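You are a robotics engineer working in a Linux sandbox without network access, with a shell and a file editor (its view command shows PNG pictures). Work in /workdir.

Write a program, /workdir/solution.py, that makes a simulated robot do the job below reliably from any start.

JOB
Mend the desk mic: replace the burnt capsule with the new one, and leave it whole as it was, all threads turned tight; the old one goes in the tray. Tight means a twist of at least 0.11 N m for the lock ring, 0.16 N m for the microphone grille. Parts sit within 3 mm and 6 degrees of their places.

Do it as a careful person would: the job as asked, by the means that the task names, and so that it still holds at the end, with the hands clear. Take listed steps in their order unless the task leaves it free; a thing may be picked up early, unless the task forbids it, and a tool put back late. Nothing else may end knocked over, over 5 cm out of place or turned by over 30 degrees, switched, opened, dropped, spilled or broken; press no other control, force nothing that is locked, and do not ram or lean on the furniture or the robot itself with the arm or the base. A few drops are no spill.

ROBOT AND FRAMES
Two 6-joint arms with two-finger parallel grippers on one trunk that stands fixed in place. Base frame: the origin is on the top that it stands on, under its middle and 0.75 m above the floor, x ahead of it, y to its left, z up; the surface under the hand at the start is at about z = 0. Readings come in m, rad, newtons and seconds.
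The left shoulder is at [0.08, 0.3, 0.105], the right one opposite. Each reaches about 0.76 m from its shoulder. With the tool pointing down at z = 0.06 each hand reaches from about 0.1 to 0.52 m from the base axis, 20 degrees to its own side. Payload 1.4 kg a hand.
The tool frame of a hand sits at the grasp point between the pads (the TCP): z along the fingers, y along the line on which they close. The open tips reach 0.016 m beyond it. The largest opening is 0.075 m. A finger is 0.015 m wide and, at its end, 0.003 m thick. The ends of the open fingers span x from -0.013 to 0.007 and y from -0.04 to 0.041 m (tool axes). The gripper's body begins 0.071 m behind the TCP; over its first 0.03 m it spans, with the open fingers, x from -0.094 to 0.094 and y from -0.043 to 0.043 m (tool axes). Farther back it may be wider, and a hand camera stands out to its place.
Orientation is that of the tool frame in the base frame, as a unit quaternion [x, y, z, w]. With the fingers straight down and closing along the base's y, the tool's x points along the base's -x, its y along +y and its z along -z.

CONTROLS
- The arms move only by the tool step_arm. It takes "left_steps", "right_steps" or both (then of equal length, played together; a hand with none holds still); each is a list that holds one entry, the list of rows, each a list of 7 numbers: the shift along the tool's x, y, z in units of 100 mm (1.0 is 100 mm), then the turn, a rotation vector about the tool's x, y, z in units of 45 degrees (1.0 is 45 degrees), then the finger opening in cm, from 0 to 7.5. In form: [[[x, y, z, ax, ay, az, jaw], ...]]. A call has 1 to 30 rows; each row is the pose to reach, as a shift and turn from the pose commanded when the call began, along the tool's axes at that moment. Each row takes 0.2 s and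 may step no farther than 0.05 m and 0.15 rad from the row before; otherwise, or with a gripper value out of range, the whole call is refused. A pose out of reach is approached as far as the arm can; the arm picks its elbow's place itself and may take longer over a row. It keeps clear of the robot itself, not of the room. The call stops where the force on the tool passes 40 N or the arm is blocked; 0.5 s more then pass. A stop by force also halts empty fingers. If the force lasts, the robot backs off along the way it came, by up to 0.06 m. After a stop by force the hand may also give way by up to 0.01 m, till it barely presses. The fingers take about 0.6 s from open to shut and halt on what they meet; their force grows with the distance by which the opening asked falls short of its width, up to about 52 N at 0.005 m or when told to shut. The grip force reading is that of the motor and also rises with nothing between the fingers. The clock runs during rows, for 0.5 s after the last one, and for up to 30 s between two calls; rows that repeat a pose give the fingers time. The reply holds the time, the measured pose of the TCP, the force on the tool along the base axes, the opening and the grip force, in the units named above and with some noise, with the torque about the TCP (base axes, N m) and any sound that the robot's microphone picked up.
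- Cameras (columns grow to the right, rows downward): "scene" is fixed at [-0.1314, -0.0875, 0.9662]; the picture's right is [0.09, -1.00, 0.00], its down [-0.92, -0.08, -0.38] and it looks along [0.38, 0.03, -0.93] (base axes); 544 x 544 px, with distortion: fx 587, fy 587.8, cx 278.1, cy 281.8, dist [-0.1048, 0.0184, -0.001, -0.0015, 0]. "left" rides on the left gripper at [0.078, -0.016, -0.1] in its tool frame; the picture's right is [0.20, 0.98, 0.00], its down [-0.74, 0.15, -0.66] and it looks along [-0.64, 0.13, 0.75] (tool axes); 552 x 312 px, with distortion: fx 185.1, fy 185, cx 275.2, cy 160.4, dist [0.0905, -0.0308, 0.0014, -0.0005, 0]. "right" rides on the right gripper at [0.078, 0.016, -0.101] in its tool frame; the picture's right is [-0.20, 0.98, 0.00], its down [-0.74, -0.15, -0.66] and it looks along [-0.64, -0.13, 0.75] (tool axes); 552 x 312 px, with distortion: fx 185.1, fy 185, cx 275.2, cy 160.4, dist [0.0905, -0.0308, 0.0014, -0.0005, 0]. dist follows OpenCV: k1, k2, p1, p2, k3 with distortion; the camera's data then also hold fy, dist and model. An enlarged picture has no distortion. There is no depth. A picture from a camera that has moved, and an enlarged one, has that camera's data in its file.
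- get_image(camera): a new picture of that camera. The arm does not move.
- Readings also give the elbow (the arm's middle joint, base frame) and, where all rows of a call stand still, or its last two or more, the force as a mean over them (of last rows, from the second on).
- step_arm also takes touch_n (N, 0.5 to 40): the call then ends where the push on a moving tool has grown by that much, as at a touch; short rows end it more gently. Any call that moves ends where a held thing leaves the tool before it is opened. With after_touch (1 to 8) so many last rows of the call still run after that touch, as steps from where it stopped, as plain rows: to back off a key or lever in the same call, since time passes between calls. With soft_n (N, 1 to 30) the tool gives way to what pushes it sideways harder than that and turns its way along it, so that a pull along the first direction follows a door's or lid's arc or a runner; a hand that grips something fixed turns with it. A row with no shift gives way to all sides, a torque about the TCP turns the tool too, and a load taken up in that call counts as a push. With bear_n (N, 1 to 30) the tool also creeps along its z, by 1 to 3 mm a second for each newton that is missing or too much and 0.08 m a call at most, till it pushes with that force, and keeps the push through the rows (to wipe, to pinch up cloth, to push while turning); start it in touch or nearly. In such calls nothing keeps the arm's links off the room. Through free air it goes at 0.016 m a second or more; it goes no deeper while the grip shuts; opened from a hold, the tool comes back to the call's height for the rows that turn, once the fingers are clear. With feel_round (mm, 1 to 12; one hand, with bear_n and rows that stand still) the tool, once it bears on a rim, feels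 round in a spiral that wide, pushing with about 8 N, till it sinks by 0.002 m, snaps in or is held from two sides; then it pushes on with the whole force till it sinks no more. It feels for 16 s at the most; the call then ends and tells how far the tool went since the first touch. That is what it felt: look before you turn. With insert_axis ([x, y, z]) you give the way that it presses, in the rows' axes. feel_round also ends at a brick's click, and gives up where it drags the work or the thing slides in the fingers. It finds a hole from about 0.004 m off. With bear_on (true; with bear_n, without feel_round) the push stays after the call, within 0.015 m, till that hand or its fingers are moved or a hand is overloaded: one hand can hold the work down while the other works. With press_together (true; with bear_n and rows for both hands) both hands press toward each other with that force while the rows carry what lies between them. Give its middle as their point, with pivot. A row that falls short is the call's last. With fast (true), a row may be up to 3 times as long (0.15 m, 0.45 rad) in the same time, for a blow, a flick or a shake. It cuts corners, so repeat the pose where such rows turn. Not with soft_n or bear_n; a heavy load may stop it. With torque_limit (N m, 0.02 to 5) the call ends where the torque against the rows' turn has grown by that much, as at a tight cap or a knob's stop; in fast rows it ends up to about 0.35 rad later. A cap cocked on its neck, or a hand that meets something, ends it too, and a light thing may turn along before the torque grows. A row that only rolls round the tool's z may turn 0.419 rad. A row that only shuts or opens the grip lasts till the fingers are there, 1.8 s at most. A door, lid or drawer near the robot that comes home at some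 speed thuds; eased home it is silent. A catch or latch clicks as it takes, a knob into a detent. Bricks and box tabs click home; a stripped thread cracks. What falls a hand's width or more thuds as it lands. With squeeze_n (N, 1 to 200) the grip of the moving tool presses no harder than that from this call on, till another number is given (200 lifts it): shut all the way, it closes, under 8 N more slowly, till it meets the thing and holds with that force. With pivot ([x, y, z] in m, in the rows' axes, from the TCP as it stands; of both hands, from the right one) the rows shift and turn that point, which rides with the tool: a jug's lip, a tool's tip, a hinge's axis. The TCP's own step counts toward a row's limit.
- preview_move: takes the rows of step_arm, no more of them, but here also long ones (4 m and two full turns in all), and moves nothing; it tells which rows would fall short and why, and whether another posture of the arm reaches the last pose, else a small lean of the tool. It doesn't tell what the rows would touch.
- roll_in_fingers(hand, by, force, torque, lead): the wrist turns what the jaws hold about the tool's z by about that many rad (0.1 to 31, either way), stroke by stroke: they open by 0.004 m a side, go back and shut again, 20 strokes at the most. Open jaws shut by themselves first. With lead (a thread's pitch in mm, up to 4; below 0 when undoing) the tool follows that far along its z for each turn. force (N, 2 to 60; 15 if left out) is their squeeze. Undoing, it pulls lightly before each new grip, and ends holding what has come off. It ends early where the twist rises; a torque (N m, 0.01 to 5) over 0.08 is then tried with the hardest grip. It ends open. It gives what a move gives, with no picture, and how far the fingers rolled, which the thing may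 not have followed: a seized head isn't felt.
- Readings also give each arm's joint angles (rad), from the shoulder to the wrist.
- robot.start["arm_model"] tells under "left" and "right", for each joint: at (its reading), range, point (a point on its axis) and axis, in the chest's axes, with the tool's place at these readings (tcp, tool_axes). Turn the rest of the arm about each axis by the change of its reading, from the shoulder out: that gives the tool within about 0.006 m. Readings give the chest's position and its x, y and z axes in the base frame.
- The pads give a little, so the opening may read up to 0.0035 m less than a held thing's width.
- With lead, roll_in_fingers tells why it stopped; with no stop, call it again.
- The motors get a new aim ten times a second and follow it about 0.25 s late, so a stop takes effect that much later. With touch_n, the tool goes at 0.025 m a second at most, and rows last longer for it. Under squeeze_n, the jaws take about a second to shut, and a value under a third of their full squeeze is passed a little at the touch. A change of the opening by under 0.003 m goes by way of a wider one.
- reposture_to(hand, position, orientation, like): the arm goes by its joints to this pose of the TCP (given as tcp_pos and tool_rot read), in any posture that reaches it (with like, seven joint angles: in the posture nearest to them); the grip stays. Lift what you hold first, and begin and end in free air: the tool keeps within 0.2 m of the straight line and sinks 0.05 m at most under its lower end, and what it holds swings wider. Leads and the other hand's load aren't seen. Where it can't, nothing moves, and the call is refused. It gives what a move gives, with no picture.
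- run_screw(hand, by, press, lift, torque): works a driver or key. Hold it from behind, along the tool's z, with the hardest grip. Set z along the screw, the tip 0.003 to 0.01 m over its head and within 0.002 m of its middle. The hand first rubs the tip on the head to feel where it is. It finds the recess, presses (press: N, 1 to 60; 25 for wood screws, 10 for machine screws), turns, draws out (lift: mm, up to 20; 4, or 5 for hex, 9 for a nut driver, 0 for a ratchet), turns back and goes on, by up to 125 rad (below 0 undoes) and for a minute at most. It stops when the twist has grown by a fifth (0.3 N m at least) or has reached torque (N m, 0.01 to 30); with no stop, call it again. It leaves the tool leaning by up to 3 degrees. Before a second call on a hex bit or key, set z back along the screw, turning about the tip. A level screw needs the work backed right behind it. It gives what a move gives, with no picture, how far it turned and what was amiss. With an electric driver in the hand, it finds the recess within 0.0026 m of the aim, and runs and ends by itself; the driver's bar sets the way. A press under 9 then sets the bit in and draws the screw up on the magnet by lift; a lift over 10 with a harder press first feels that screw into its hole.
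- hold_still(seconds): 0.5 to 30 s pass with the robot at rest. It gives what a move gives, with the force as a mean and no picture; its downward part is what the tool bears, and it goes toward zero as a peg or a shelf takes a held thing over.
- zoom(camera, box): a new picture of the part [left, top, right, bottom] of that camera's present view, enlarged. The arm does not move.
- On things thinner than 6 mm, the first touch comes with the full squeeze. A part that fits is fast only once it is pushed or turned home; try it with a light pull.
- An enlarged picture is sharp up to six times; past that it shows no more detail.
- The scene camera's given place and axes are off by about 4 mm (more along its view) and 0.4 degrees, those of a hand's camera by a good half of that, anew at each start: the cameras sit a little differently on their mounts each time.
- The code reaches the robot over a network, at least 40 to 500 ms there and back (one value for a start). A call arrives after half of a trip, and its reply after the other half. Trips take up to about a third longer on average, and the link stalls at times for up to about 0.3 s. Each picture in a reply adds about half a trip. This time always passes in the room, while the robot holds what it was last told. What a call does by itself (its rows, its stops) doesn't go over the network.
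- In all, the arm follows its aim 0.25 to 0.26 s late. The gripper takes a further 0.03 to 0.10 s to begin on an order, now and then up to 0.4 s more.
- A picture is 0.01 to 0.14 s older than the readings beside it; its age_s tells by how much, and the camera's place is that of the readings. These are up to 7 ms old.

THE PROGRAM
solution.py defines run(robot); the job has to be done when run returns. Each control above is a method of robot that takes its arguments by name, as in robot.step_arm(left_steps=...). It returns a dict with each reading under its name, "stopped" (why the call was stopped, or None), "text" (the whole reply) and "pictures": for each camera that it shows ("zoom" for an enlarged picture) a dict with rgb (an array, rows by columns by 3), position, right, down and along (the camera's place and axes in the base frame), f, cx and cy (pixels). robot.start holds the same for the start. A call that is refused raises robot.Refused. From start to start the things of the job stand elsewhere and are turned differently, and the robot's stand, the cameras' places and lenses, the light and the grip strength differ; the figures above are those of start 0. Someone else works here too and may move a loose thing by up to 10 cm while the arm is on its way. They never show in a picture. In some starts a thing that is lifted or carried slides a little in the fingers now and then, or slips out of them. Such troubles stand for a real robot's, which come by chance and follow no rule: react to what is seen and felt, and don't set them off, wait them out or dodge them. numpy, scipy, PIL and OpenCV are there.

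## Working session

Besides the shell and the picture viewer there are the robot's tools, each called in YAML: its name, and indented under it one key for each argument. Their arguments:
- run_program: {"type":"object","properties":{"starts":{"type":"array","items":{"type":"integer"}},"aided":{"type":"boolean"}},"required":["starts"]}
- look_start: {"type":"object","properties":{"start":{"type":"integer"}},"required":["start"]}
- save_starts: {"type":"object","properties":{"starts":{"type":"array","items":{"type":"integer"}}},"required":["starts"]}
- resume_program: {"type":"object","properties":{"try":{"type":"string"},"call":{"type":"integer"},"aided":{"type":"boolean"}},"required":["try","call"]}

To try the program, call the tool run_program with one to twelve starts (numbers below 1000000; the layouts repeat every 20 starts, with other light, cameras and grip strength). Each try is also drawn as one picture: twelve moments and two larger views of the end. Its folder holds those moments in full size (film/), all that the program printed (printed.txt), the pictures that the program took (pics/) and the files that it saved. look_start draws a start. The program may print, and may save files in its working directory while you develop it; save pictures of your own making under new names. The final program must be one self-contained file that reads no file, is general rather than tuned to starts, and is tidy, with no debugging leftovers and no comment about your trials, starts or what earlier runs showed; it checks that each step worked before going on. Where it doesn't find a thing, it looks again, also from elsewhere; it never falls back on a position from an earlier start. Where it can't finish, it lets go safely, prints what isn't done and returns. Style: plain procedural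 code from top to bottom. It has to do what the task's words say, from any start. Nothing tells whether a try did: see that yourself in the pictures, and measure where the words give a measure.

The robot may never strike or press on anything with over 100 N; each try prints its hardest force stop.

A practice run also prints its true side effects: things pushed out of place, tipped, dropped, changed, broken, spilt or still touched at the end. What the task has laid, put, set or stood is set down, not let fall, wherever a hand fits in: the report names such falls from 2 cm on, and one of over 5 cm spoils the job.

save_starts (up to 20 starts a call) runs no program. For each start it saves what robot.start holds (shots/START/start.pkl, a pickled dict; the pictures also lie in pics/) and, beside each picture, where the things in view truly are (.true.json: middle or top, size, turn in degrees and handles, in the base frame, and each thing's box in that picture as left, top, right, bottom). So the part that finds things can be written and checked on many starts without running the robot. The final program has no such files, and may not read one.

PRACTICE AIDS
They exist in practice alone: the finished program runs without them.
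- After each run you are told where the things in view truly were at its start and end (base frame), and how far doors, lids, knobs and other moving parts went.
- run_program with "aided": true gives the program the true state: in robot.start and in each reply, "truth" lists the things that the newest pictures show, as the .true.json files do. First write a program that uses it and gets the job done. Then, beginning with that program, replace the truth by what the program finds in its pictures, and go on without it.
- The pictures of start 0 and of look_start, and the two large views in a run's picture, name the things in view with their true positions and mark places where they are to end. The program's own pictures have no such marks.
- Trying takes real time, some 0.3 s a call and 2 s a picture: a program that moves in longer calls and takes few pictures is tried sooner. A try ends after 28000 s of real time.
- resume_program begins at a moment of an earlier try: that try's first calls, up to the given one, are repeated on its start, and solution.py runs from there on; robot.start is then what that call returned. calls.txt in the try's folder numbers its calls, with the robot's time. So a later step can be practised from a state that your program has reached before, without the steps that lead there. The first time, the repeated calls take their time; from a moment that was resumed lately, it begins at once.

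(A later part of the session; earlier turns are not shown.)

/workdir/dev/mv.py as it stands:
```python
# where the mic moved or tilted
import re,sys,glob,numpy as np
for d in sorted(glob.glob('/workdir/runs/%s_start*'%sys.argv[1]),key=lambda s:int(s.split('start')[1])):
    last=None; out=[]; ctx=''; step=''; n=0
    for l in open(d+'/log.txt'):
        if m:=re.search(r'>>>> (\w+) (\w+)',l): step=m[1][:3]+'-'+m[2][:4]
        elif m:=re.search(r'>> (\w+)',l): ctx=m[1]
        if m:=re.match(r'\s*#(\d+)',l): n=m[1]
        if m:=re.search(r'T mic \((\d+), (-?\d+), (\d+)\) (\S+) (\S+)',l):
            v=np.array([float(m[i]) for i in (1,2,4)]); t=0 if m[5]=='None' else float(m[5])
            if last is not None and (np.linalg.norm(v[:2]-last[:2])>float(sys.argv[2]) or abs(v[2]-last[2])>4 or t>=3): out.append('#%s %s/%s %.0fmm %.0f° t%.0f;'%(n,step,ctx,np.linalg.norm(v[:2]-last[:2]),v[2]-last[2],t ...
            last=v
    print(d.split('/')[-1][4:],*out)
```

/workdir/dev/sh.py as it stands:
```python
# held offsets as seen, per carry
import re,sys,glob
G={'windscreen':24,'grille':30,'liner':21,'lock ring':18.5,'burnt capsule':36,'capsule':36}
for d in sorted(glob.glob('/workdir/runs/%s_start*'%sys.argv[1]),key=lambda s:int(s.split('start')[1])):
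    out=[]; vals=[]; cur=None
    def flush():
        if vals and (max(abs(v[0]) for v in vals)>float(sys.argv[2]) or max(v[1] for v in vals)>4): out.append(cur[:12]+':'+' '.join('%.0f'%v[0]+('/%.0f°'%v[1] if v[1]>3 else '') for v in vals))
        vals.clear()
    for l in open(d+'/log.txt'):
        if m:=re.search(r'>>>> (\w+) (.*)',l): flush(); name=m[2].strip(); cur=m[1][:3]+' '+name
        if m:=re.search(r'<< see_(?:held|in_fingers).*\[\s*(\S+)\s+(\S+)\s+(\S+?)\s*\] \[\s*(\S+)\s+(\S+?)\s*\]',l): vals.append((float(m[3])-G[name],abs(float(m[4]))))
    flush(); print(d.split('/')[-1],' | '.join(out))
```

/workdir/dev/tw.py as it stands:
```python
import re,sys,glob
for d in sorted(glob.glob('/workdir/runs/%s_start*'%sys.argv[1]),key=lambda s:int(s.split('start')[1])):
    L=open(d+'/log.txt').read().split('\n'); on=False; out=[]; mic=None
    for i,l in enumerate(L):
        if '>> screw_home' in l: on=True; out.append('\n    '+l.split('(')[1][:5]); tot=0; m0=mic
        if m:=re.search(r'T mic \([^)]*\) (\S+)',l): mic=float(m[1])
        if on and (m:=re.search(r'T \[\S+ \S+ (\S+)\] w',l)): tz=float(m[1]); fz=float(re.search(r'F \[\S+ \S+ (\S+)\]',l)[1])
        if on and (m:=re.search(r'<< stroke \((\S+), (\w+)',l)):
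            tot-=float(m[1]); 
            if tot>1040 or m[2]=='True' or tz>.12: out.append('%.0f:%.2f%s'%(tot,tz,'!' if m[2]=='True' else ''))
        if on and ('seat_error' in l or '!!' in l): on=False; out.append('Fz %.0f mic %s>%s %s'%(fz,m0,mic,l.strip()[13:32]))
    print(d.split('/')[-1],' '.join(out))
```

run_program:
  starts: [39,40,41,43,44,45,46,47,48,50,51,52]
  aided: true

```text
start 39: the program ran to its end; ended at 790 s after 501 calls; force stops 0; side effects: none; picture: runs/025_start39/film.png
truly, at the start (base frame, m): capsule middle [0.203, -0.218, 0.023], turned 103.0 degrees; foam windscreen middle [0.231, -0.135, 0.123], turned -90.0 degrees; microphone grille middle [0.231, -0.135, 0.111], turned -90.0 degrees; scrap tray top [0.231, 0.127, 0.01], turned -90.0 degrees; small speaker middle [0.383, 0.262, 0.008], turned -104.0 degrees; red wire middle [0.363, 0.262, 0.012]; wooden plug middle [0.415, 0.275, 0.003], turned -90.0 degrees; tab key middle [0.421, 0.22, 0.027], slid to -0.0 (shut 0.0, open 0.004); tilde key middle [0.44, 0.227, 0.028], slid to -0.0 (shut 0.0, open 0.004); speaker lead middle [0.425, 0.285, 0.002]; caps lock key middle [0.403, 0.215, 0.026], slid to -0.0 (shut 0.0, open 0.004); left control key middle [0.365, 0.215, 0.025], slid to -0.0 (shut 0.0, open 0.004); left shift key middle [0.385, 0.208, 0.026], slid to -0.0 (shut 0.0, open 0.004); escape key middle [0.463, 0.23, 0.029], slid to -0.0 (shut 0.0, open 0.004); one key middle [0.442, 0.208, 0.028], slid to -0.0 (shut 0.0, open 0.004); adapter cord middle [0.475, 0.303, 0.01]
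truly, at the end (base frame, m): foam windscreen middle [0.229, -0.136, 0.123], turned -89.0 degrees; microphone grille middle [0.229, -0.136, 0.111], turned 137.0 degrees; burnt capsule middle [0.227, 0.118, 0.027], turned -63.0 degrees; scrap tray top [0.23, 0.127, 0.01], turned -91.0 degrees; plush toy middle [0.281, 0.528, 0.021]; patch cable middle [0.307, 0.453, 0.003]; desk mic leaflet middle [0.433, -0.247, 0.115], turned -90.0 degrees; jack plug middle [0.26, 0.392, 0.005], turned -91.0 degrees; mute box lead middle [0.343, 0.667, 0.066]; microphone cable middle [0.391, 0.548, 0.005]; wire connector middle [0.391, 0.498, 0.002], turned -95.0 degrees; jack plug middle [0.39, 0.453, 0.005], turned -25.0 degrees; desk mic middle [0.229, -0.136, 0.051], turned -89.0 degrees; cream project board middle [0.251, -0.135, 0.003], turned -90.0 degrees; white test notes sheet middle [0.296, 0.746, 0.052], its own corners [[0.19, 0.818, 0.056], [0.264, 0.624, 0.028], [0.403, 0.676, 0.036], [0.327, 0.866, 0.086]], 100% lying open; jumper lead middle [0.457, 0.53, 0.019]
truly, parts that move: tab key slides from 0 (shut) to 4 (open) mm: -0 at the start, -0 to -0 on the way, -0 at the end; tilde key slides from 0 (shut) to 4 (open) mm: -0 at the start, -0 to -0 on the way, -0 at the end; caps lock key slides from 0 (shut) to 4 (open) mm: -0 at the start, -0 to -0 on the way, -0 at the end; left control key slides from 0 (shut) to 4 (open) mm: -0 at the start, -0 to -0 on the way, -0 at the end; left shift key slides from 0 (shut) to 4 (open) mm: -0 at the start, -0 to -0 on the way, -0 at the end; escape key slides from 0 (shut) to 4 (open) mm: -0 at the start, -0 to -0 on the way, -0 at the end; one key slides from 0 (shut) to 4 (open) mm: -0 at the start, -0 to -0 on the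 way, -0 at the end; right control key slides from 0 (shut) to 4 (open) mm: -0 at the start, -0 to -0 on the way, -0 at the end
Trying again, since the lock ring is not where it was
The mic is mended.

start 40: the program ran to its end; ended at 815 s after 475 calls; force stops 0; side effects: none; picture: runs/025_start40/film.png
truly, at the start (base frame, m): capsule middle [0.267, -0.239, 0.023], turned 43.0 degrees; foam windscreen middle [0.231, -0.085, 0.123], turned -90.0 degrees; scrap tray top [0.231, 0.177, 0.01], turned -90.0 degrees; caps lock key middle [0.403, 0.265, 0.026], slid to -0.0 (shut 0.0, open 0.004); tab key middle [0.421, 0.27, 0.027], slid to -0.0 (shut 0.0, open 0.004); left shift key middle [0.385, 0.258, 0.026], slid to -0.0 (shut 0.0, open 0.004); tilde key middle [0.44, 0.277, 0.028], slid to -0.0 (shut 0.0, open 0.004); left control key middle [0.365, 0.265, 0.025], slid to -0.0 (shut 0.0, open 0.004); q key middle [0.424, 0.246, 0.027], slid to -0.0 (shut 0.0, open 0.004); one key middle [0.442, 0.258, 0.028], slid to -0.0 (shut 0.0, open 0.004); a key middle [0.406, 0.239, 0.026], slid to -0.0 (shut 0.0, open 0.004); escape key middle [0.463, 0.28, 0.029], slid to -0.0 (shut 0.0, open 0.004); system key middle [0.367, 0.241, 0.025], slid to -0.0 (shut 0.0, open 0.004); small speaker middle [0.383, 0.312, 0.008], turned -104.0 degrees; red wire middle [0.363, 0.312, 0.012]; z key middle [0.388, 0.227, 0.025], slid to -0.0 (shut 0.0, open 0.004)
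truly, at the end (base frame, m): foam windscreen middle [0.229, -0.089, 0.123], turned -95.0 degrees; burnt capsule middle [0.231, 0.173, 0.027], turned -71.0 degrees; scrap tray top [0.231, 0.176, 0.01], turned -90.0 degrees; plush toy middle [0.281, 0.578, 0.021]; jack plug middle [0.26, 0.442, 0.005], turned -91.0 degrees; patch cable middle [0.307, 0.503, 0.003]; desk mic leaflet middle [0.433, -0.197, 0.115], turned -90.0 degrees; jack plug middle [0.39, 0.503, 0.005], turned -25.0 degrees; wire connector middle [0.391, 0.548, 0.002], turned -95.0 degrees; microphone cable middle [0.391, 0.598, 0.005]; dock power button middle [0.502, -0.41, 0.052], slid to -0.0 (shut 0.0, open 0.002); kitchen scale middle [0.32, -0.52, 0.009], turned -90.0 degrees; cable strap roll middle [0.459, 0.506, 0.018], turned -39.0 degrees; desk mic middle [0.228, -0.089, 0.051], turned -93.0 degrees; jumper lead middle [0.457, 0.58, 0.019]; red wire middle [0.363, 0.312, 0.012]
truly, parts that move: caps lock key slides from 0 (shut) to 4 (open) mm: -0 at the start, -0 to -0 on the way, -0 at the end; tab key slides from 0 (shut) to 4 (open) mm: -0 at the start, -0 to -0 on the way, -0 at the end; left shift key slides from 0 (shut) to 4 (open) mm: -0 at the start, -0 to -0 on the way, -0 at the end; tilde key slides from 0 (shut) to 4 (open) mm: -0 at the start, -0 to -0 on the way, -0 at the end; left control key slides from 0 (shut) to 4 (open) mm: -0 at the start, -0 to -0 on the way, -0 at the end; q key slides from 0 (shut) to 4 (open) mm: -0 at the start, -0 to -0 on the way, -0 at the end; one key slides from 0 (shut) to 4 (open) mm: -0 at the start, -0 to -0 on the way, -0 at the end; a key slides from 0 (shut) to 4 (open) mm: -0 at the start, -0 to -0 on the way, -0 at the end
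The mic is mended.

start 41: the program ran to its end; ended at 797 s after 466 calls; force stops 0; side effects: none; picture: runs/025_start41/film.png
truly, at the start (base frame, m): capsule middle [0.184, -0.205, 0.023], turned 120.0 degrees; foam windscreen middle [0.231, -0.085, 0.123], turned -90.0 degrees; scrap tray top [0.231, 0.177, 0.01], turned -90.0 degrees; caps lock key middle [0.403, 0.265, 0.026], slid to -0.0 (shut 0.0, open 0.004); tab key middle [0.421, 0.27, 0.027], slid to -0.0 (shut 0.0, open 0.004); left shift key middle [0.385, 0.258, 0.026], slid to -0.0 (shut 0.0, open 0.004); tilde key middle [0.44, 0.277, 0.028], slid to -0.0 (shut 0.0, open 0.004); left control key middle [0.365, 0.265, 0.025], slid to -0.0 (shut 0.0, open 0.004); q key middle [0.424, 0.246, 0.027], slid to -0.0 (shut 0.0, open 0.004); one key middle [0.442, 0.258, 0.028], slid to -0.0 (shut 0.0, open 0.004); a key middle [0.406, 0.239, 0.026], slid to -0.0 (shut 0.0, open 0.004); escape key middle [0.463, 0.28, 0.029], slid to -0.0 (shut 0.0, open 0.004); system key middle [0.367, 0.241, 0.025], slid to -0.0 (shut 0.0, open 0.004); small speaker middle [0.383, 0.312, 0.008], turned -104.0 degrees; red wire middle [0.363, 0.312, 0.012]; z key middle [0.388, 0.227, 0.025], slid to -0.0 (shut 0.0, open 0.004)
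truly, at the end (base frame, m): foam windscreen middle [0.229, -0.087, 0.123], turned -90.0 degrees; microphone grille middle [0.229, -0.087, 0.111], turned 145.0 degrees; burnt capsule middle [0.229, 0.175, 0.027], turned -69.0 degrees; scrap tray top [0.229, 0.178, 0.01], turned -90.0 degrees; plush toy middle [0.281, 0.578, 0.021]; jack plug middle [0.26, 0.442, 0.005], turned -91.0 degrees; patch cable middle [0.307, 0.503, 0.003]; desk mic leaflet middle [0.433, -0.197, 0.115], turned -90.0 degrees; jack plug middle [0.39, 0.503, 0.005], turned -25.0 degrees; wire connector middle [0.391, 0.548, 0.002], turned -95.0 degrees; microphone cable middle [0.391, 0.598, 0.005]; kitchen scale middle [0.32, -0.52, 0.009], turned -90.0 degrees; dock power button middle [0.502, -0.41, 0.052], slid to -0.0 (shut 0.0, open 0.002); desk mic middle [0.229, -0.087, 0.051], turned -93.0 degrees; cable strap roll middle [0.459, 0.506, 0.018], turned -39.0 degrees; jumper lead middle [0.457, 0.58, 0.019]
truly, parts that move: caps lock key slides from 0 (shut) to 4 (open) mm: -0 at the start, -0 to -0 on the way, -0 at the end; tab key slides from 0 (shut) to 4 (open) mm: -0 at the start, -0 to -0 on the way, -0 at the end; left shift key slides from 0 (shut) to 4 (open) mm: -0 at the start, -0 to -0 on the way, -0 at the end; tilde key slides from 0 (shut) to 4 (open) mm: -0 at the start, -0 to -0 on the way, -0 at the end; left control key slides from 0 (shut) to 4 (open) mm: -0 at the start, -0 to -0 on the way, -0 at the end; q key slides from 0 (shut) to 4 (open) mm: -0 at the start, -0 to -0 on the way, -0 at the end; one key slides from 0 (shut) to 4 (open) mm: -0 at the start, -0 to -0 on the way, -0 at the end; a key slides from 0 (shut) to 4 (open) mm: -0 at the start,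 -0 to -0 on the way, -0 at the end
The mic is mended.

start 43: the program ran to its end; ended at 891 s after 526 calls; force stops 0; side effects: none; picture: runs/025_start43/film.png
truly, at the start (base frame, m): capsule middle [0.227, -0.236, 0.023], turned 67.0 degrees; foam windscreen middle [0.231, -0.085, 0.123], turned -90.0 degrees; scrap tray top [0.231, 0.177, 0.01], turned -90.0 degrees; caps lock key middle [0.403, 0.265, 0.026], slid to -0.0 (shut 0.0, open 0.004); tab key middle [0.421, 0.27, 0.027], slid to -0.0 (shut 0.0, open 0.004); left shift key middle [0.385, 0.258, 0.026], slid to -0.0 (shut 0.0, open 0.004); tilde key middle [0.44, 0.277, 0.028], slid to -0.0 (shut 0.0, open 0.004); left control key middle [0.365, 0.265, 0.025], slid to -0.0 (shut 0.0, open 0.004); q key middle [0.424, 0.246, 0.027], slid to -0.0 (shut 0.0, open 0.004); one key middle [0.442, 0.258, 0.028], slid to -0.0 (shut 0.0, open 0.004); a key middle [0.406, 0.239, 0.026], slid to -0.0 (shut 0.0, open 0.004); escape key middle [0.463, 0.28, 0.029], slid to -0.0 (shut 0.0, open 0.004); small speaker middle [0.383, 0.312, 0.008], turned -104.0 degrees; system key middle [0.367, 0.241, 0.025], slid to -0.0 (shut 0.0, open 0.004); red wire middle [0.363, 0.312, 0.012]; z key middle [0.388, 0.227, 0.025], slid to -0.0 (shut 0.0, open 0.004)
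truly, at the end (base frame, m): foam windscreen middle [0.23, -0.088, 0.123], turned 179.0 degrees; microphone grille middle [0.23, -0.088, 0.111], turned 145.0 degrees; burnt capsule middle [0.229, 0.173, 0.027], turned -69.0 degrees; scrap tray top [0.231, 0.176, 0.01], turned -90.0 degrees; plush toy middle [0.281, 0.578, 0.021]; jack plug middle [0.26, 0.442, 0.005], turned -91.0 degrees; patch cable middle [0.307, 0.503, 0.003]; desk mic leaflet middle [0.433, -0.197, 0.115], turned -90.0 degrees; jack plug middle [0.39, 0.503, 0.005], turned -25.0 degrees; wire connector middle [0.391, 0.548, 0.002], turned -95.0 degrees; microphone cable middle [0.391, 0.598, 0.005]; dock power button middle [0.502, -0.41, 0.052], slid to -0.0 (shut 0.0, open 0.002); kitchen scale middle [0.32, -0.52, 0.009], turned -90.0 degrees; cable strap roll middle [0.459, 0.506, 0.018], turned -39.0 degrees; desk mic middle [0.23, -0.088, 0.051], turned -92.0 degrees; jumper lead middle [0.457, 0.58, 0.019]
truly, parts that move: caps lock key slides from 0 (shut) to 4 (open) mm: -0 at the start, -0 to -0 on the way, -0 at the end; tab key slides from 0 (shut) to 4 (open) mm: -0 at the start, -0 to -0 on the way, -0 at the end; left shift key slides from 0 (shut) to 4 (open) mm: -0 at the start, -0 to -0 on the way, -0 at the end; tilde key slides from 0 (shut) to 4 (open) mm: -0 at the start, -0 to -0 on the way, -0 at the end; left control key slides from 0 (shut) to 4 (open) mm: -0 at the start, -0 to -0 on the way, -0 at the end; q key slides from 0 (shut) to 4 (open) mm: -0 at the start, -0 to -0 on the way, -0 at the end; one key slides from 0 (shut) to 4 (open) mm: -0 at the start, -0 to -0 on the way, -0 at the end; a key slides from 0 (shut) to 4 (open) mm: -0 at the start, -0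 to -0 on the way, -0 at the end
Trying again, since the capsule does not go on
The mic is mended.

start 44: the program ran to its end; ended at 891 s after 510 calls; force stops 0; side effects: none; picture: runs/025_start44/film.png
truly, at the start (base frame, m): capsule middle [0.237, -0.306, 0.023], turned 14.0 degrees; foam windscreen middle [0.231, -0.085, 0.123], turned -90.0 degrees; scrap tray top [0.231, 0.177, 0.01], turned -90.0 degrees; caps lock key middle [0.403, 0.265, 0.026], slid to -0.0 (shut 0.0, open 0.004); tab key middle [0.421, 0.27, 0.027], slid to -0.0 (shut 0.0, open 0.004); left shift key middle [0.385, 0.258, 0.026], slid to -0.0 (shut 0.0, open 0.004); tilde key middle [0.44, 0.277, 0.028], slid to -0.0 (shut 0.0, open 0.004); left control key middle [0.365, 0.265, 0.025], slid to -0.0 (shut 0.0, open 0.004); q key middle [0.424, 0.246, 0.027], slid to -0.0 (shut 0.0, open 0.004); one key middle [0.442, 0.258, 0.028], slid to -0.0 (shut 0.0, open 0.004); a key middle [0.406, 0.239, 0.026], slid to -0.0 (shut 0.0, open 0.004); small speaker middle [0.383, 0.312, 0.008], turned -104.0 degrees; red wire middle [0.363, 0.312, 0.012]; escape key middle [0.463, 0.28, 0.029], slid to -0.0 (shut 0.0, open 0.004); system key middle [0.367, 0.241, 0.025], slid to -0.0 (shut 0.0, open 0.004); z key middle [0.388, 0.227, 0.025], slid to -0.0 (shut 0.0, open 0.004)
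truly, at the end (base frame, m): foam windscreen middle [0.227, -0.087, 0.123], turned -89.0 degrees; microphone grille middle [0.227, -0.087, 0.111], turned 17.0 degrees; burnt capsule middle [0.23, 0.17, 0.027], turned -66.0 degrees; scrap tray top [0.231, 0.177, 0.01], turned -90.0 degrees; plush toy middle [0.281, 0.578, 0.021]; jack plug middle [0.26, 0.442, 0.005], turned -91.0 degrees; patch cable middle [0.307, 0.503, 0.003]; jack plug middle [0.39, 0.503, 0.005], turned -25.0 degrees; desk mic leaflet middle [0.433, -0.197, 0.115], turned -90.0 degrees; wire connector middle [0.391, 0.548, 0.002], turned -95.0 degrees; microphone cable middle [0.391, 0.598, 0.005]; kitchen scale middle [0.32, -0.52, 0.009], turned -90.0 degrees; cable strap roll middle [0.459, 0.506, 0.018], turned -39.0 degrees; desk mic middle [0.227, -0.087, 0.051], turned -98.0 degrees; jumper lead middle [0.457, 0.58, 0.019]; dock power button middle [0.502, -0.41, 0.052], slid to -0.0 (shut 0.0, open 0.002)
truly, parts that move: caps lock key slides from 0 (shut) to 4 (open) mm: -0 at the start, -0 to -0 on the way, -0 at the end; tab key slides from 0 (shut) to 4 (open) mm: -0 at the start, -0 to -0 on the way, -0 at the end; left shift key slides from 0 (shut) to 4 (open) mm: -0 at the start, -0 to -0 on the way, -0 at the end; tilde key slides from 0 (shut) to 4 (open) mm: -0 at the start, -0 to -0 on the way, -0 at the end; left control key slides from 0 (shut) to 4 (open) mm: -0 at the start, -0 to -0 on the way, -0 at the end; q key slides from 0 (shut) to 4 (open) mm: -0 at the start, -0 to -0 on the way, -0 at the end; one key slides from 0 (shut) to 4 (open) mm: -0 at the start, -0 to -0 on the way, -0 at the end; a key slides from 0 (shut) to 4 (open) mm: -0 at the start, -0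 to -0 on the way, -0 at the end
The mic is mended.

start 45: the program ran to its end; ended at 866 s after 477 calls; force stops 0; side effects: none; picture: runs/025_start45/film.png
truly, at the start (base frame, m): capsule middle [0.283, -0.18, 0.023], turned -137.0 degrees; foam windscreen middle [0.231, -0.085, 0.123], turned -90.0 degrees; microphone grille middle [0.231, -0.085, 0.111], turned -90.0 degrees; caps lock key middle [0.403, 0.265, 0.026], slid to -0.0 (shut 0.0, open 0.004); tab key middle [0.421, 0.27, 0.027], slid to -0.0 (shut 0.0, open 0.004); left shift key middle [0.385, 0.258, 0.026], slid to -0.0 (shut 0.0, open 0.004); tilde key middle [0.44, 0.277, 0.028], slid to -0.0 (shut 0.0, open 0.004); left control key middle [0.365, 0.265, 0.025], slid to -0.0 (shut 0.0, open 0.004); q key middle [0.424, 0.246, 0.027], slid to -0.0 (shut 0.0, open 0.004); one key middle [0.442, 0.258, 0.028], slid to -0.0 (shut 0.0, open 0.004); a key middle [0.406, 0.239, 0.026], slid to -0.0 (shut 0.0, open 0.004); system key middle [0.367, 0.241, 0.025], slid to -0.0 (shut 0.0, open 0.004); escape key middle [0.463, 0.28, 0.029], slid to -0.0 (shut 0.0, open 0.004); red wire middle [0.363, 0.312, 0.012]; small speaker middle [0.383, 0.312, 0.008], turned -104.0 degrees; z key middle [0.388, 0.227, 0.025], slid to -0.0 (shut 0.0, open 0.004)
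truly, at the end (base frame, m): foam windscreen middle [0.227, -0.089, 0.123], turned -90.0 degrees; microphone grille middle [0.227, -0.088, 0.111], turned 146.0 degrees; burnt capsule middle [0.23, 0.171, 0.027], turned -66.0 degrees; scrap tray top [0.231, 0.177, 0.01], turned -90.0 degrees; plush toy middle [0.281, 0.578, 0.021]; jack plug middle [0.26, 0.442, 0.005], turned -91.0 degrees; patch cable middle [0.307, 0.503, 0.003]; desk mic leaflet middle [0.433, -0.197, 0.115], turned -90.0 degrees; jack plug middle [0.39, 0.503, 0.005], turned -25.0 degrees; wire connector middle [0.391, 0.548, 0.002], turned -95.0 degrees; microphone cable middle [0.391, 0.598, 0.005]; dock power button middle [0.502, -0.41, 0.052], slid to -0.0 (shut 0.0, open 0.002); kitchen scale middle [0.32, -0.52, 0.009], turned -90.0 degrees; desk mic middle [0.227, -0.088, 0.051], turned -91.0 degrees; cable strap roll middle [0.459, 0.506, 0.018], turned -39.0 degrees; jumper lead middle [0.457, 0.58, 0.019]
truly, parts that move: caps lock key slides from 0 (shut) to 4 (open) mm: -0 at the start, -0 to -0 on the way, -0 at the end; tab key slides from 0 (shut) to 4 (open) mm: -0 at the start, -0 to -0 on the way, -0 at the end; left shift key slides from 0 (shut) to 4 (open) mm: -0 at the start, -0 to -0 on the way, -0 at the end; tilde key slides from 0 (shut) to 4 (open) mm: -0 at the start, -0 to -0 on the way, -0 at the end; left control key slides from 0 (shut) to 4 (open) mm: -0 at the start, -0 to -0 on the way, -0 at the end; q key slides from 0 (shut) to 4 (open) mm: -0 at the start, -0 to -0 on the way, -0 at the end; one key slides from 0 (shut) to 4 (open) mm: -0 at the start, -0 to -0 on the way, -0 at the end; a key slides from 0 (shut) to 4 (open) mm: -0 at the start, -0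 to -0 on the way, -0 at the end
The mic is mended.

start 46: the program ran to its end; ended at 796 s after 495 calls; force stops 0; side effects: none; picture: runs/025_start46/film.png
truly, at the start (base frame, m): capsule middle [0.317, -0.251, 0.023], turned 105.0 degrees; foam windscreen middle [0.231, -0.085, 0.123], turned -90.0 degrees; microphone grille middle [0.231, -0.085, 0.111], turned -90.0 degrees; caps lock key middle [0.403, 0.265, 0.026], slid to -0.0 (shut 0.0, open 0.004); tab key middle [0.421, 0.27, 0.027], slid to -0.0 (shut 0.0, open 0.004); left shift key middle [0.385, 0.258, 0.026], slid to -0.0 (shut 0.0, open 0.004); tilde key middle [0.44, 0.277, 0.028], slid to -0.0 (shut 0.0, open 0.004); left control key middle [0.365, 0.265, 0.025], slid to -0.0 (shut 0.0, open 0.004); q key middle [0.424, 0.246, 0.027], slid to -0.0 (shut 0.0, open 0.004); one key middle [0.442, 0.258, 0.028], slid to -0.0 (shut 0.0, open 0.004); a key middle [0.406, 0.239, 0.026], slid to -0.0 (shut 0.0, open 0.004); system key middle [0.367, 0.241, 0.025], slid to -0.0 (shut 0.0, open 0.004); escape key middle [0.463, 0.28, 0.029], slid to -0.0 (shut 0.0, open 0.004); red wire middle [0.363, 0.312, 0.012]; small speaker middle [0.383, 0.312, 0.008], turned -104.0 degrees; z key middle [0.388, 0.227, 0.025], slid to -0.0 (shut 0.0, open 0.004)
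truly, at the end (base frame, m): foam windscreen middle [0.229, -0.089, 0.123], turned -90.0 degrees; microphone grille middle [0.229, -0.088, 0.111], turned 21.0 degrees; burnt capsule middle [0.231, 0.178, 0.027], turned -66.0 degrees; plush toy middle [0.281, 0.578, 0.021]; jack plug middle [0.26, 0.442, 0.005], turned -91.0 degrees; patch cable middle [0.307, 0.503, 0.003]; desk mic leaflet middle [0.433, -0.197, 0.115], turned -90.0 degrees; jack plug middle [0.39, 0.503, 0.005], turned -25.0 degrees; wire connector middle [0.391, 0.548, 0.002], turned -95.0 degrees; microphone cable middle [0.391, 0.598, 0.005]; kitchen scale middle [0.32, -0.52, 0.009], turned -90.0 degrees; desk mic middle [0.229, -0.088, 0.051], turned -93.0 degrees; cable strap roll middle [0.459, 0.506, 0.018], turned -39.0 degrees; jumper lead middle [0.457, 0.58, 0.019]; cream project board middle [0.251, -0.085, 0.003], turned -90.0 degrees; barrel plug middle [0.447, 0.422, 0.005], turned -80.0 degrees
truly, parts that move: caps lock key slides from 0 (shut) to 4 (open) mm: -0 at the start, -0 to -0 on the way, -0 at the end; tab key slides from 0 (shut) to 4 (open) mm: -0 at the start, -0 to -0 on the way, -0 at the end; left shift key slides from 0 (shut) to 4 (open) mm: -0 at the start, -0 to -0 on the way, -0 at the end; tilde key slides from 0 (shut) to 4 (open) mm: -0 at the start, -0 to -0 on the way, -0 at the end; left control key slides from 0 (shut) to 4 (open) mm: -0 at the start, -0 to -0 on the way, -0 at the end; q key slides from 0 (shut) to 4 (open) mm: -0 at the start, -0 to -0 on the way, -0 at the end; one key slides from 0 (shut) to 4 (open) mm: -0 at the start, -0 to -0 on the way, -0 at the end; a key slides from 0 (shut) to 4 (open) mm: -0 at the start, -0 to -0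 on the way, -0 at the end
The mic is mended.

start 47: the program ran to its end; ended at 945 s after 491 calls; force stops 0; side effects: none; picture: runs/025_start47/film.png
truly, at the start (base frame, m): capsule middle [0.194, -0.191, 0.023], turned -75.0 degrees; foam windscreen middle [0.231, -0.085, 0.123], turned -90.0 degrees; scrap tray top [0.231, 0.177, 0.01], turned -90.0 degrees; caps lock key middle [0.403, 0.265, 0.026], slid to -0.0 (shut 0.0, open 0.004); tab key middle [0.421, 0.27, 0.027], slid to -0.0 (shut 0.0, open 0.004); left shift key middle [0.385, 0.258, 0.026], slid to -0.0 (shut 0.0, open 0.004); tilde key middle [0.44, 0.277, 0.028], slid to -0.0 (shut 0.0, open 0.004); left control key middle [0.365, 0.265, 0.025], slid to -0.0 (shut 0.0, open 0.004); q key middle [0.424, 0.246, 0.027], slid to -0.0 (shut 0.0, open 0.004); one key middle [0.442, 0.258, 0.028], slid to -0.0 (shut 0.0, open 0.004); a key middle [0.406, 0.239, 0.026], slid to -0.0 (shut 0.0, open 0.004); escape key middle [0.463, 0.28, 0.029], slid to -0.0 (shut 0.0, open 0.004); system key middle [0.367, 0.241, 0.025], slid to -0.0 (shut 0.0, open 0.004); small speaker middle [0.383, 0.312, 0.008], turned -104.0 degrees; red wire middle [0.363, 0.312, 0.012]; z key middle [0.388, 0.227, 0.025], slid to -0.0 (shut 0.0, open 0.004)
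truly, at the end (base frame, m): foam windscreen middle [0.227, -0.089, 0.123], turned -89.0 degrees; microphone grille middle [0.226, -0.089, 0.111], turned 149.0 degrees; burnt capsule middle [0.23, 0.176, 0.027], turned -67.0 degrees; scrap tray top [0.231, 0.176, 0.01], turned -90.0 degrees; plush toy middle [0.281, 0.578, 0.021]; patch cable middle [0.307, 0.503, 0.003]; desk mic leaflet middle [0.433, -0.197, 0.115], turned -90.0 degrees; jack plug middle [0.39, 0.503, 0.005], turned -25.0 degrees; microphone cable middle [0.391, 0.598, 0.005]; mute box lead middle [0.343, 0.717, 0.066]; kitchen scale middle [0.32, -0.52, 0.009], turned -90.0 degrees; dock power button middle [0.502, -0.41, 0.052], slid to -0.0 (shut 0.0, open 0.002); desk mic middle [0.226, -0.089, 0.051], turned -89.0 degrees; cable strap roll middle [0.459, 0.506, 0.018], turned -39.0 degrees; jumper lead middle [0.457, 0.58, 0.019]; red wire middle [0.363, 0.312, 0.012]
truly, parts that move: caps lock key slides from 0 (shut) to 4 (open) mm: -0 at the start, -0 to -0 on the way, -0 at the end; tab key slides from 0 (shut) to 4 (open) mm: -0 at the start, -0 to -0 on the way, -0 at the end; left shift key slides from 0 (shut) to 4 (open) mm: -0 at the start, -0 to -0 on the way, -0 at the end; tilde key slides from 0 (shut) to 4 (open) mm: -0 at the start, -0 to -0 on the way, -0 at the end; left control key slides from 0 (shut) to 4 (open) mm: -0 at the start, -0 to -0 on the way, -0 at the end; q key slides from 0 (shut) to 4 (open) mm: -0 at the start, -0 to -0 on the way, -0 at the end; one key slides from 0 (shut) to 4 (open) mm: -0 at the start, -0 to -0 on the way, -0 at the end; a key slides from 0 (shut) to 4 (open) mm: -0 at the start, -0 to -0 on the way, -0 at the end
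The mic is mended.

start 48: the program ran to its end; ended at 775 s after 480 calls; force stops 0; side effects: none; picture: runs/025_start48/film.png
truly, at the start (base frame, m): capsule middle [0.192, -0.413, 0.023], turned -21.0 degrees; foam windscreen middle [0.231, -0.185, 0.123], turned -90.0 degrees; scrap tray top [0.231, 0.077, 0.01], turned -90.0 degrees; desk mic middle [0.231, -0.185, 0.051], turned -90.0 degrees; barrel plug middle [0.447, 0.322, 0.005], turned -80.0 degrees; speaker lead middle [0.425, 0.235, 0.002]; wooden plug middle [0.415, 0.225, 0.003], turned -90.0 degrees; cream project board middle [0.251, -0.185, 0.003], turned -90.0 degrees; small speaker middle [0.383, 0.212, 0.008], turned -104.0 degrees; red wire middle [0.363, 0.212, 0.012]; adapter cord middle [0.475, 0.253, 0.01]; desk mic leaflet middle [0.433, -0.297, 0.115], turned -90.0 degrees; tilde key middle [0.44, 0.177, 0.028], slid to -0.0 (shut 0.0, open 0.004); tab key middle [0.421, 0.17, 0.027], slid to -0.0 (shut 0.0, open 0.004); caps lock key middle [0.403, 0.165, 0.026], slid to -0.0 (shut 0.0, open 0.004); escape key middle [0.463, 0.18, 0.029], slid to -0.0 (shut 0.0, open 0.004)
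truly, at the end (base frame, m): foam windscreen middle [0.229, -0.184, 0.123], turned -90.0 degrees; microphone grille middle [0.228, -0.184, 0.111], turned -178.0 degrees; burnt capsule middle [0.229, 0.071, 0.027], turned -55.0 degrees; scrap tray top [0.231, 0.077, 0.01], turned -90.0 degrees; plush toy middle [0.281, 0.478, 0.021]; mute box lead middle [0.343, 0.617, 0.066]; desk mic leaflet middle [0.433, -0.297, 0.115], turned -90.0 degrees; desk mic middle [0.228, -0.184, 0.051], turned -93.0 degrees; patch cable middle [0.307, 0.403, 0.003]; white test notes sheet middle [0.296, 0.696, 0.052], its own corners [[0.19, 0.768, 0.056], [0.264, 0.574, 0.028], [0.403, 0.626, 0.036], [0.327, 0.816, 0.086]], 100% lying open; cream project board middle [0.251, -0.185, 0.003], turned -90.0 degrees; microphone cable middle [0.391, 0.498, 0.005]; jack plug middle [0.26, 0.342, 0.005], turned -91.0 degrees; wire connector middle [0.391, 0.448, 0.002], turned -95.0 degrees; jack plug middle [0.39, 0.403, 0.005], turned -25.0 degrees; red tin lid middle [0.304, 0.717, 0.02], turned -72.0 degrees
truly, parts that move: tilde key slides from 0 (shut) to 4 (open) mm: -0 at the start, -0 to -0 on the way, -0 at the end; tab key slides from 0 (shut) to 4 (open) mm: -0 at the start, -0 to -0 on the way, -0 at the end; caps lock key slides from 0 (shut) to 4 (open) mm: -0 at the start, -0 to -0 on the way, -0 at the end; escape key slides from 0 (shut) to 4 (open) mm: -0 at the start, -0 to -0 on the way, -0 at the end; right control key slides from 0 (shut) to 4 (open) mm: -0 at the start, -0 to -0 on the way, -0 at the end; menu key slides from 0 (shut) to 4 (open) mm: -0 at the start, -0 to -0 on the way, -0 at the end; right shift key slides from 0 (shut) to 4 (open) mm: -0 at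 the start, -0 to -0 on the way, -0 at the end; enter key slides from 0 (shut) to 4 (open) mm: -0 at the start, -0 to -0 on the way, -0 at the end
Trying again, since the grille is not where it was
The mic is mended.

start 50: the program ran to its end; ended at 750 s after 491 calls; force stops 0; side effects: none; picture: runs/025_start50/film.png
truly, at the start (base frame, m): capsule middle [0.264, -0.3, 0.023], turned 45.0 degrees; foam windscreen middle [0.231, -0.085, 0.123], turned -90.0 degrees; microphone grille middle [0.231, -0.085, 0.111], turned -90.0 degrees; scrap tray top [0.231, 0.177, 0.01], turned -90.0 degrees; caps lock key middle [0.403, 0.265, 0.026], slid to -0.0 (shut 0.0, open 0.004); tab key middle [0.421, 0.27, 0.027], slid to -0.0 (shut 0.0, open 0.004); left shift key middle [0.385, 0.258, 0.026], slid to -0.0 (shut 0.0, open 0.004); tilde key middle [0.44, 0.277, 0.028], slid to -0.0 (shut 0.0, open 0.004); left control key middle [0.365, 0.265, 0.025], slid to -0.0 (shut 0.0, open 0.004); q key middle [0.424, 0.246, 0.027], slid to -0.0 (shut 0.0, open 0.004); one key middle [0.442, 0.258, 0.028], slid to -0.0 (shut 0.0, open 0.004); a key middle [0.406, 0.239, 0.026], slid to -0.0 (shut 0.0, open 0.004); system key middle [0.367, 0.241, 0.025], slid to -0.0 (shut 0.0, open 0.004); escape key middle [0.463, 0.28, 0.029], slid to -0.0 (shut 0.0, open 0.004); red wire middle [0.363, 0.312, 0.012]; small speaker middle [0.383, 0.312, 0.008], turned -104.0 degrees
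truly, at the end (base frame, m): foam windscreen middle [0.229, -0.085, 0.123], turned -90.0 degrees; microphone grille middle [0.228, -0.085, 0.111], turned 28.0 degrees; burnt capsule middle [0.232, 0.174, 0.027], turned -68.0 degrees; scrap tray top [0.231, 0.177, 0.01], turned -90.0 degrees; plush toy middle [0.281, 0.578, 0.021]; patch cable middle [0.307, 0.503, 0.003]; desk mic leaflet middle [0.433, -0.197, 0.115], turned -90.0 degrees; jack plug middle [0.39, 0.503, 0.005], turned -25.0 degrees; wire connector middle [0.391, 0.548, 0.002], turned -95.0 degrees; microphone cable middle [0.391, 0.598, 0.005]; kitchen scale middle [0.32, -0.52, 0.009], turned -90.0 degrees; dock power button middle [0.502, -0.41, 0.052], slid to -0.0 (shut 0.0, open 0.002); desk mic middle [0.228, -0.085, 0.051], turned -89.0 degrees; cable strap roll middle [0.459, 0.506, 0.018], turned -39.0 degrees; jumper lead middle [0.457, 0.58, 0.019]; red wire middle [0.363, 0.312, 0.012]
truly, parts that move: caps lock key slides from 0 (shut) to 4 (open) mm: -0 at the start, -0 to -0 on the way, -0 at the end; tab key slides from 0 (shut) to 4 (open) mm: -0 at the start, -0 to -0 on the way, -0 at the end; left shift key slides from 0 (shut) to 4 (open) mm: -0 at the start, -0 to -0 on the way, -0 at the end; tilde key slides from 0 (shut) to 4 (open) mm: -0 at the start, -0 to -0 on the way, -0 at the end; left control key slides from 0 (shut) to 4 (open) mm: -0 at the start, -0 to -0 on the way, -0 at the end; q key slides from 0 (shut) to 4 (open) mm: -0 at the start, -0 to -0 on the way, -0 at the end; one key slides from 0 (shut) to 4 (open) mm: -0 at the start, -0 to -0 on the way, -0 at the end; a key slides from 0 (shut) to 4 (open) mm: -0 at the start, -0 to -0 on the way, -0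 at the end
The mic is mended.

start 51: the program ran to its end; ended at 761 s after 483 calls; force stops 0; side effects: none; picture: runs/025_start51/film.png
truly, at the start (base frame, m): capsule middle [0.189, -0.385, 0.023], turned -135.0 degrees; foam windscreen middle [0.231, -0.185, 0.123], turned -90.0 degrees; microphone grille middle [0.231, -0.185, 0.111], turned -90.0 degrees; scrap tray top [0.231, 0.077, 0.01], turned -90.0 degrees; desk mic middle [0.231, -0.185, 0.051], turned -90.0 degrees; barrel plug middle [0.447, 0.322, 0.005], turned -80.0 degrees; speaker lead middle [0.425, 0.235, 0.002]; wooden plug middle [0.415, 0.225, 0.003], turned -90.0 degrees; small speaker middle [0.383, 0.212, 0.008], turned -104.0 degrees; red wire middle [0.363, 0.212, 0.012]; cream project board middle [0.251, -0.185, 0.003], turned -90.0 degrees; adapter cord middle [0.475, 0.253, 0.01]; desk mic leaflet middle [0.433, -0.297, 0.115], turned -90.0 degrees; tilde key middle [0.44, 0.177, 0.028], slid to -0.0 (shut 0.0, open 0.004); tab key middle [0.421, 0.17, 0.027], slid to -0.0 (shut 0.0, open 0.004); jack plug middle [0.39, 0.403, 0.005], turned -25.0 degrees
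truly, at the end (base frame, m): foam windscreen middle [0.228, -0.186, 0.123], turned -91.0 degrees; microphone grille middle [0.229, -0.186, 0.111], turned 149.0 degrees; burnt capsule middle [0.233, 0.07, 0.027], turned -53.0 degrees; scrap tray top [0.231, 0.077, 0.01], turned -90.0 degrees; plush toy middle [0.281, 0.478, 0.021]; mute box lead middle [0.343, 0.617, 0.066]; desk mic leaflet middle [0.433, -0.297, 0.115], turned -90.0 degrees; desk mic middle [0.229, -0.186, 0.051], turned -88.0 degrees; white test notes sheet middle [0.296, 0.696, 0.052], its own corners [[0.19, 0.768, 0.056], [0.264, 0.574, 0.028], [0.403, 0.626, 0.036], [0.327, 0.816, 0.086]], 100% lying open; cream project board middle [0.251, -0.185, 0.003], turned -90.0 degrees; patch cable middle [0.307, 0.403, 0.003]; microphone cable middle [0.391, 0.498, 0.005]; jack plug middle [0.26, 0.342, 0.005], turned -91.0 degrees; red tin lid middle [0.304, 0.717, 0.02], turned -72.0 degrees; white wiring sheet middle [0.32, 0.738, 0.064], its own corners [[0.213, 0.808, 0.07], [0.29, 0.618, 0.03], [0.427, 0.67, 0.048], [0.349, 0.859, 0.096]], 100% lying open; wire connector middle [0.391, 0.448, 0.002], turned -95.0 degrees
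truly, parts that move: tilde key slides from 0 (shut) to 4 (open) mm: -0 at the start, -0 to -0 on the way, -0 at the end; tab key slides from 0 (shut) to 4 (open) mm: -0 at the start, -0 to -0 on the way, -0 at the end; right control key slides from 0 (shut) to 4 (open) mm: -0 at the start, -0 to -0 on the way, -0 at the end; menu key slides from 0 (shut) to 4 (open) mm: -0 at the start, -0 to -0 on the way, -0 at the end; right shift key slides from 0 (shut) to 4 (open) mm: -0 at the start, -0 to -0 on the way, -0 at the end; enter key slides from 0 (shut) to 4 (open) mm: -0 at the start, -0 to -0 on the way, -0 at the end; function key slides from 0 (shut) to 4 (open) mm: -0 at the start, -0 to -0 on the way, -0 at the end; right alt key slides from 0 (shut) to 4 (open) mm: -0 at the start, -0 to -0 on the way, -0 at the end
The mic is mended.

start 52: the program ran to its end; ended at 1036 s after 659 calls; force stops 0; side effects: none; picture: runs/025_start52/film.png
truly, at the start (base frame, m): capsule middle [0.245, -0.273, 0.023], turned -97.0 degrees; foam windscreen middle [0.231, -0.085, 0.123], turned -90.0 degrees; scrap tray top [0.231, 0.177, 0.01], turned -90.0 degrees; caps lock key middle [0.403, 0.265, 0.026], slid to -0.0 (shut 0.0, open 0.004); tab key middle [0.421, 0.27, 0.027], slid to -0.0 (shut 0.0, open 0.004); left shift key middle [0.385, 0.258, 0.026], slid to -0.0 (shut 0.0, open 0.004); tilde key middle [0.44, 0.277, 0.028], slid to -0.0 (shut 0.0, open 0.004); left control key middle [0.365, 0.265, 0.025], slid to -0.0 (shut 0.0, open 0.004); q key middle [0.424, 0.246, 0.027], slid to -0.0 (shut 0.0, open 0.004); one key middle [0.442, 0.258, 0.028], slid to -0.0 (shut 0.0, open 0.004); a key middle [0.406, 0.239,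 0.026], slid to -0.0 (shut 0.0, open 0.004); system key middle [0.367, 0.241, 0.025], slid to -0.0 (shut 0.0, open 0.004); red wire middle [0.363, 0.312, 0.012]; small speaker middle [0.383, 0.312, 0.008], turned -104.0 degrees; escape key middle [0.463, 0.28, 0.029], slid to -0.0 (shut 0.0, open 0.004); z key middle [0.388, 0.227, 0.025], slid to -0.0 (shut 0.0, open 0.004)
truly, at the end (base frame, m): foam windscreen middle [0.229, -0.1, 0.123], turned -77.0 degrees; microphone grille middle [0.229, -0.099, 0.111], turned 142.0 degrees; burnt capsule middle [0.229, 0.169, 0.027], turned -68.0 degrees; scrap tray top [0.23, 0.176, 0.01], turned -90.0 degrees; plush toy middle [0.281, 0.578, 0.021]; jack plug middle [0.26, 0.442, 0.005], turned -91.0 degrees; patch cable middle [0.307, 0.503, 0.003]; desk mic leaflet middle [0.433, -0.197, 0.115], turned -90.0 degrees; jack plug middle [0.39, 0.503, 0.005], turned -25.0 degrees; wire connector middle [0.391, 0.548, 0.002], turned -95.0 degrees; microphone cable middle [0.391, 0.598, 0.005]; kitchen scale middle [0.32, -0.52, 0.009], turned -90.0 degrees; desk mic middle [0.229, -0.099, 0.051], turned -90.0 degrees; dock power button middle [0.502, -0.41, 0.052], slid to -0.0 (shut 0.0, open 0.002); cable strap roll middle [0.459, 0.506, 0.018], turned -39.0 degrees; jumper lead middle [0.457, 0.58, 0.019]
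truly, parts that move: caps lock key slides from 0 (shut) to 4 (open) mm: -0 at the start, -0 to -0 on the way, -0 at the end; tab key slides from 0 (shut) to 4 (open) mm: -0 at the start, -0 to -0 on the way, -0 at the end; left shift key slides from 0 (shut) to 4 (open) mm: -0 at the start, -0 to -0 on the way, -0 at the end; tilde key slides from 0 (shut) to 4 (open) mm: -0 at the start, -0 to -0 on the way, -0 at the end; left control key slides from 0 (shut) to 4 (open) mm: -0 at the start, -0 to -0 on the way, -0 at the end; q key slides from 0 (shut) to 4 (open) mm: -0 at the start, -0 to -0 on the way, -0 at the end; one key slides from 0 (shut) to 4 (open) mm: -0 at the start, -0 to -0 on the way, -0 at the end; a key slides from 0 (shut) to 4 (open) mm: -0 at the start, -0 to -0 on the way, -0 at the end
Trying again, since the lock ring is not home
The mic is mended.
```

```bash
cd /workdir && python3 dev/tw.py 025; python3 dev/po.py 025; python3 dev/sh.py 025 3; python3 dev/mv.py 025 2.5
```

```text
025_start39 
    lock  669:-0.06! 1064:0.12 1070:0.20 1076:0.25 1082:0.19 1088:0.21 1093:0.20 1098:0.35 Fz -2 mic -86.0>-87.0  (1.1, 0.7) 
    grill 0:0.02! 1064:0.16 1070:0.19 1075:0.28 1081:0.27 1085:0.34 Fz 0 mic -87.0>-89.0  (-0.4, 0.4)
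025_start40 
    lock  2:-0.02! 1065:0.12 1071:0.19 1076:0.12 1082:0.20 1086:0.33 1091:0.29 Fz -1 mic -88.0>-90.0  (1.1, 0.6) 
    grill 0:-0.04! 110:-0.01! 879:-0.06! 1063:0.20 1068:0.24 1073:0.25 1078:0.28 1082:0.28 1087:0.24 1090:0.45 Fz -1 mic -90.0>-93.0  (-0.1, 0.5)
025_start41 
    lock  9:-0.04! 1064:0.14 1070:0.17 1076:0.20 1082:0.26 1087:0.31 Fz -1 mic -88.0>-89.0  (1.1, 0.6) 
    grill 1:0.00! 11:-0.01! 1064:0.21 1070:0.24 1076:0.26 1081:0.23 1086:0.44 Fz -0 mic -89.0>-93.0  (-0.3, 0.4)
025_start43 
    lock  23:-0.01! 1064:0.14 1070:0.16 1075:0.31 1080:0.23 1085:0.33 Fz 1 mic -89.0>-89.0  (1.5, 0.9) 
    grill 226:-0.03! 240:-0.05! 252:-0.03! 1064:0.13 1070:0.22 1076:0.24 1081:0.32 1086:0.33 Fz -2 mic -89.0>-92.0  (0.2, 0.7)
025_start44 
    lock  1064:0.13 1070:0.13 1076:0.19 1081:0.15 1086:0.38 Fz -0 mic -87.0>-90.0  (1.3, 0.8) 
    grill 0:-0.04! 51:0.01! 59:-0.01! 220:-0.03! 292:0.01! 1064:0.19 1069:0.14 1075:0.26 1080:0.25 1085:0.25 1091:0.20 1095:0.25 1100:0.31 1106:0.15 1111:0.41 1115:0.44 Fz 0 mic -90.0>-98.0  (-1.5, 0.1)
025_start45 
    lock  665:-0.05! 1064:0.08 1070:0.22 1076:0.20 1081:0.22 1086:0.28 1091:0.31 Fz 0 mic -84.0>-88.0  (1.0, 0.7) 
    grill 596:0.00! 893:-0.03! 1063:0.20 1069:0.26 1074:0.25 1078:0.26 1083:0.28 1087:0.62 Fz -1 mic -88.0>-91.0  (-0.3, 0.5)
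025_start46 
    lock  21:-0.03! 1065:0.08 1071:0.13 1077:0.18 1082:0.21 1087:0.34 Fz -1 mic -87.0>-88.0  (1.2, 0.8) 
    grill 888:-0.02! 1063:0.19 1069:0.17 1074:0.26 1078:0.28 1083:0.22 1089:0.14 1093:0.45 1097:0.36 Fz -2 mic -88.0>-93.0  (0.5, 0.6)
025_start47 
    lock  17:-0.01! 879:-0.06! 922:0.00! 1064:0.15 1070:0.17 1075:0.16 1081:0.24 1085:0.43 Fz -1 mic -86.0>-87.0  (1.2, 0.6) 
    grill 0:0.03! 1055:-0.09! 1060:0.14 1065:0.14 1069:0.19 1073:0.25 1078:0.27 1081:0.35 1084:0.46 Fz -1 mic -87.0>-89.0  (-0.1, 0.5)
025_start48 
    lock  1064:0.11 1070:0.14 1076:0.15 1082:0.19 1087:0.28 1092:0.39 Fz -0 mic -88.0>-89.0  (1.3, 0.8) 
    grill 2:-0.02! 37:0.01! 667:0.02! 1064:0.18 1069:0.21 1074:0.30 1080:0.22 1085:0.34 1090:0.10 1095:0.34 1100:0.45 1105:0.26 Fz -1 mic -89.0>-93.0  (-0.7, 0.2)
025_start50 
    lock  221:-0.01! 660:-0.05! 1064:0.14 1070:0.16 1076:0.18 1082:0.23 1086:0.40 Fz -2 mic -87.0>-87.0  (1.5, 0.8) 
    grill 1064:0.13 1070:0.26 1075:0.29 1081:0.34 Fz -1 mic -87.0>-89.0  (-1.2, 0.1)
025_start51 
    lock  14:0.00! 228:-0.04! 1064:0.11 1070:0.21 1076:0.26 1082:0.26 Fz -1 mic -85.0>-85.0  (1.1, 0.7) 
    grill 882:0.00! 1064:0.16 1069:0.15 1074:0.21 1079:0.26 1084:0.36 1088:0.41 Fz 1 mic -85.0>-88.0  (0.1, 0.6)
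025_start52 
    lock  1030:0.01! 1063:0.12 1069:0.13 1074:0.26 1078:0.16 1083:0.31 Fz -1 mic -86.0>-86.0  (1.7, 1.4) 
    lock  1064:0.16 1071:0.12 1077:0.20 1083:0.19 1089:0.25 1095:0.31 Fz -0 mic -79.0>-84.0  (0.9, 0.2) 
    grill 1:-0.02! 43:-0.01! 1064:0.22 1070:0.17 1075:0.22 1081:0.26 1086:0.35 1090:0.42 Fz -1 mic -84.0>-90.0  (1.3, 0.6)
start39 |caps |lock |line |gril |wind
start40 |caps |lock |line |gril |wind
start41 |caps |lock |line |gril |wind
start43 |caps 0.6>-0.5,+0.0 h9 1.4>-0.3,-0.5 h9 1.5>-1.2,+0.2 h9 |caps |lock |line |gril |wind
start44 |caps |lock |line |gril |wind
start45 |caps |lock |line |gril |wind
start46 |caps |lock |line |gril |wind
start47 |caps |lock |line |gril |wind
start48 |caps |lock |line |gril |wind
start50 |caps |lock 1.2>-1.8,-0.8 h19 |line |gril |wind
start51 |caps |lock |line |gril |wind
start52 |caps 0.3>-1.1,-0.5 h10 0.8>-0.7,-0.1 h10 |lock |lock |line |gril |wind
025_start39 
025_start40 ref capsule:-2 -2 -2 -3 -4 -4 -4 -2
025_start41 ref capsule:-1 -1 -2 -3 -3 -2
025_start43 ref grille:-3 -3 -4 -4 -3 -4 -3
025_start44 ref grille:-3 -3 -3 -3 -3 -3
025_start45 
025_start46 
025_start47 rem grille:0 0 31 | ref grille:-3 -3 -3 -3 -3 -3 -3
025_start48 
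025_start50 rem windscre:-4 -5 | ref liner:6 5 5 5 5 | ref grille:-2 -3 -3 -2 -2 -3
025_start51 
025_start52 rem grille:2 1 5 | ref grille:-5 -5 -5 -5 -5 -5 -5
start39
start40
start41
start43
start44
start45
start46
start47
start48
start50
start51
start52 #381 ref-lock/unscrew 3mm 0° t1; #384 ref-lock/unscrew 4mm 7° t0;
```

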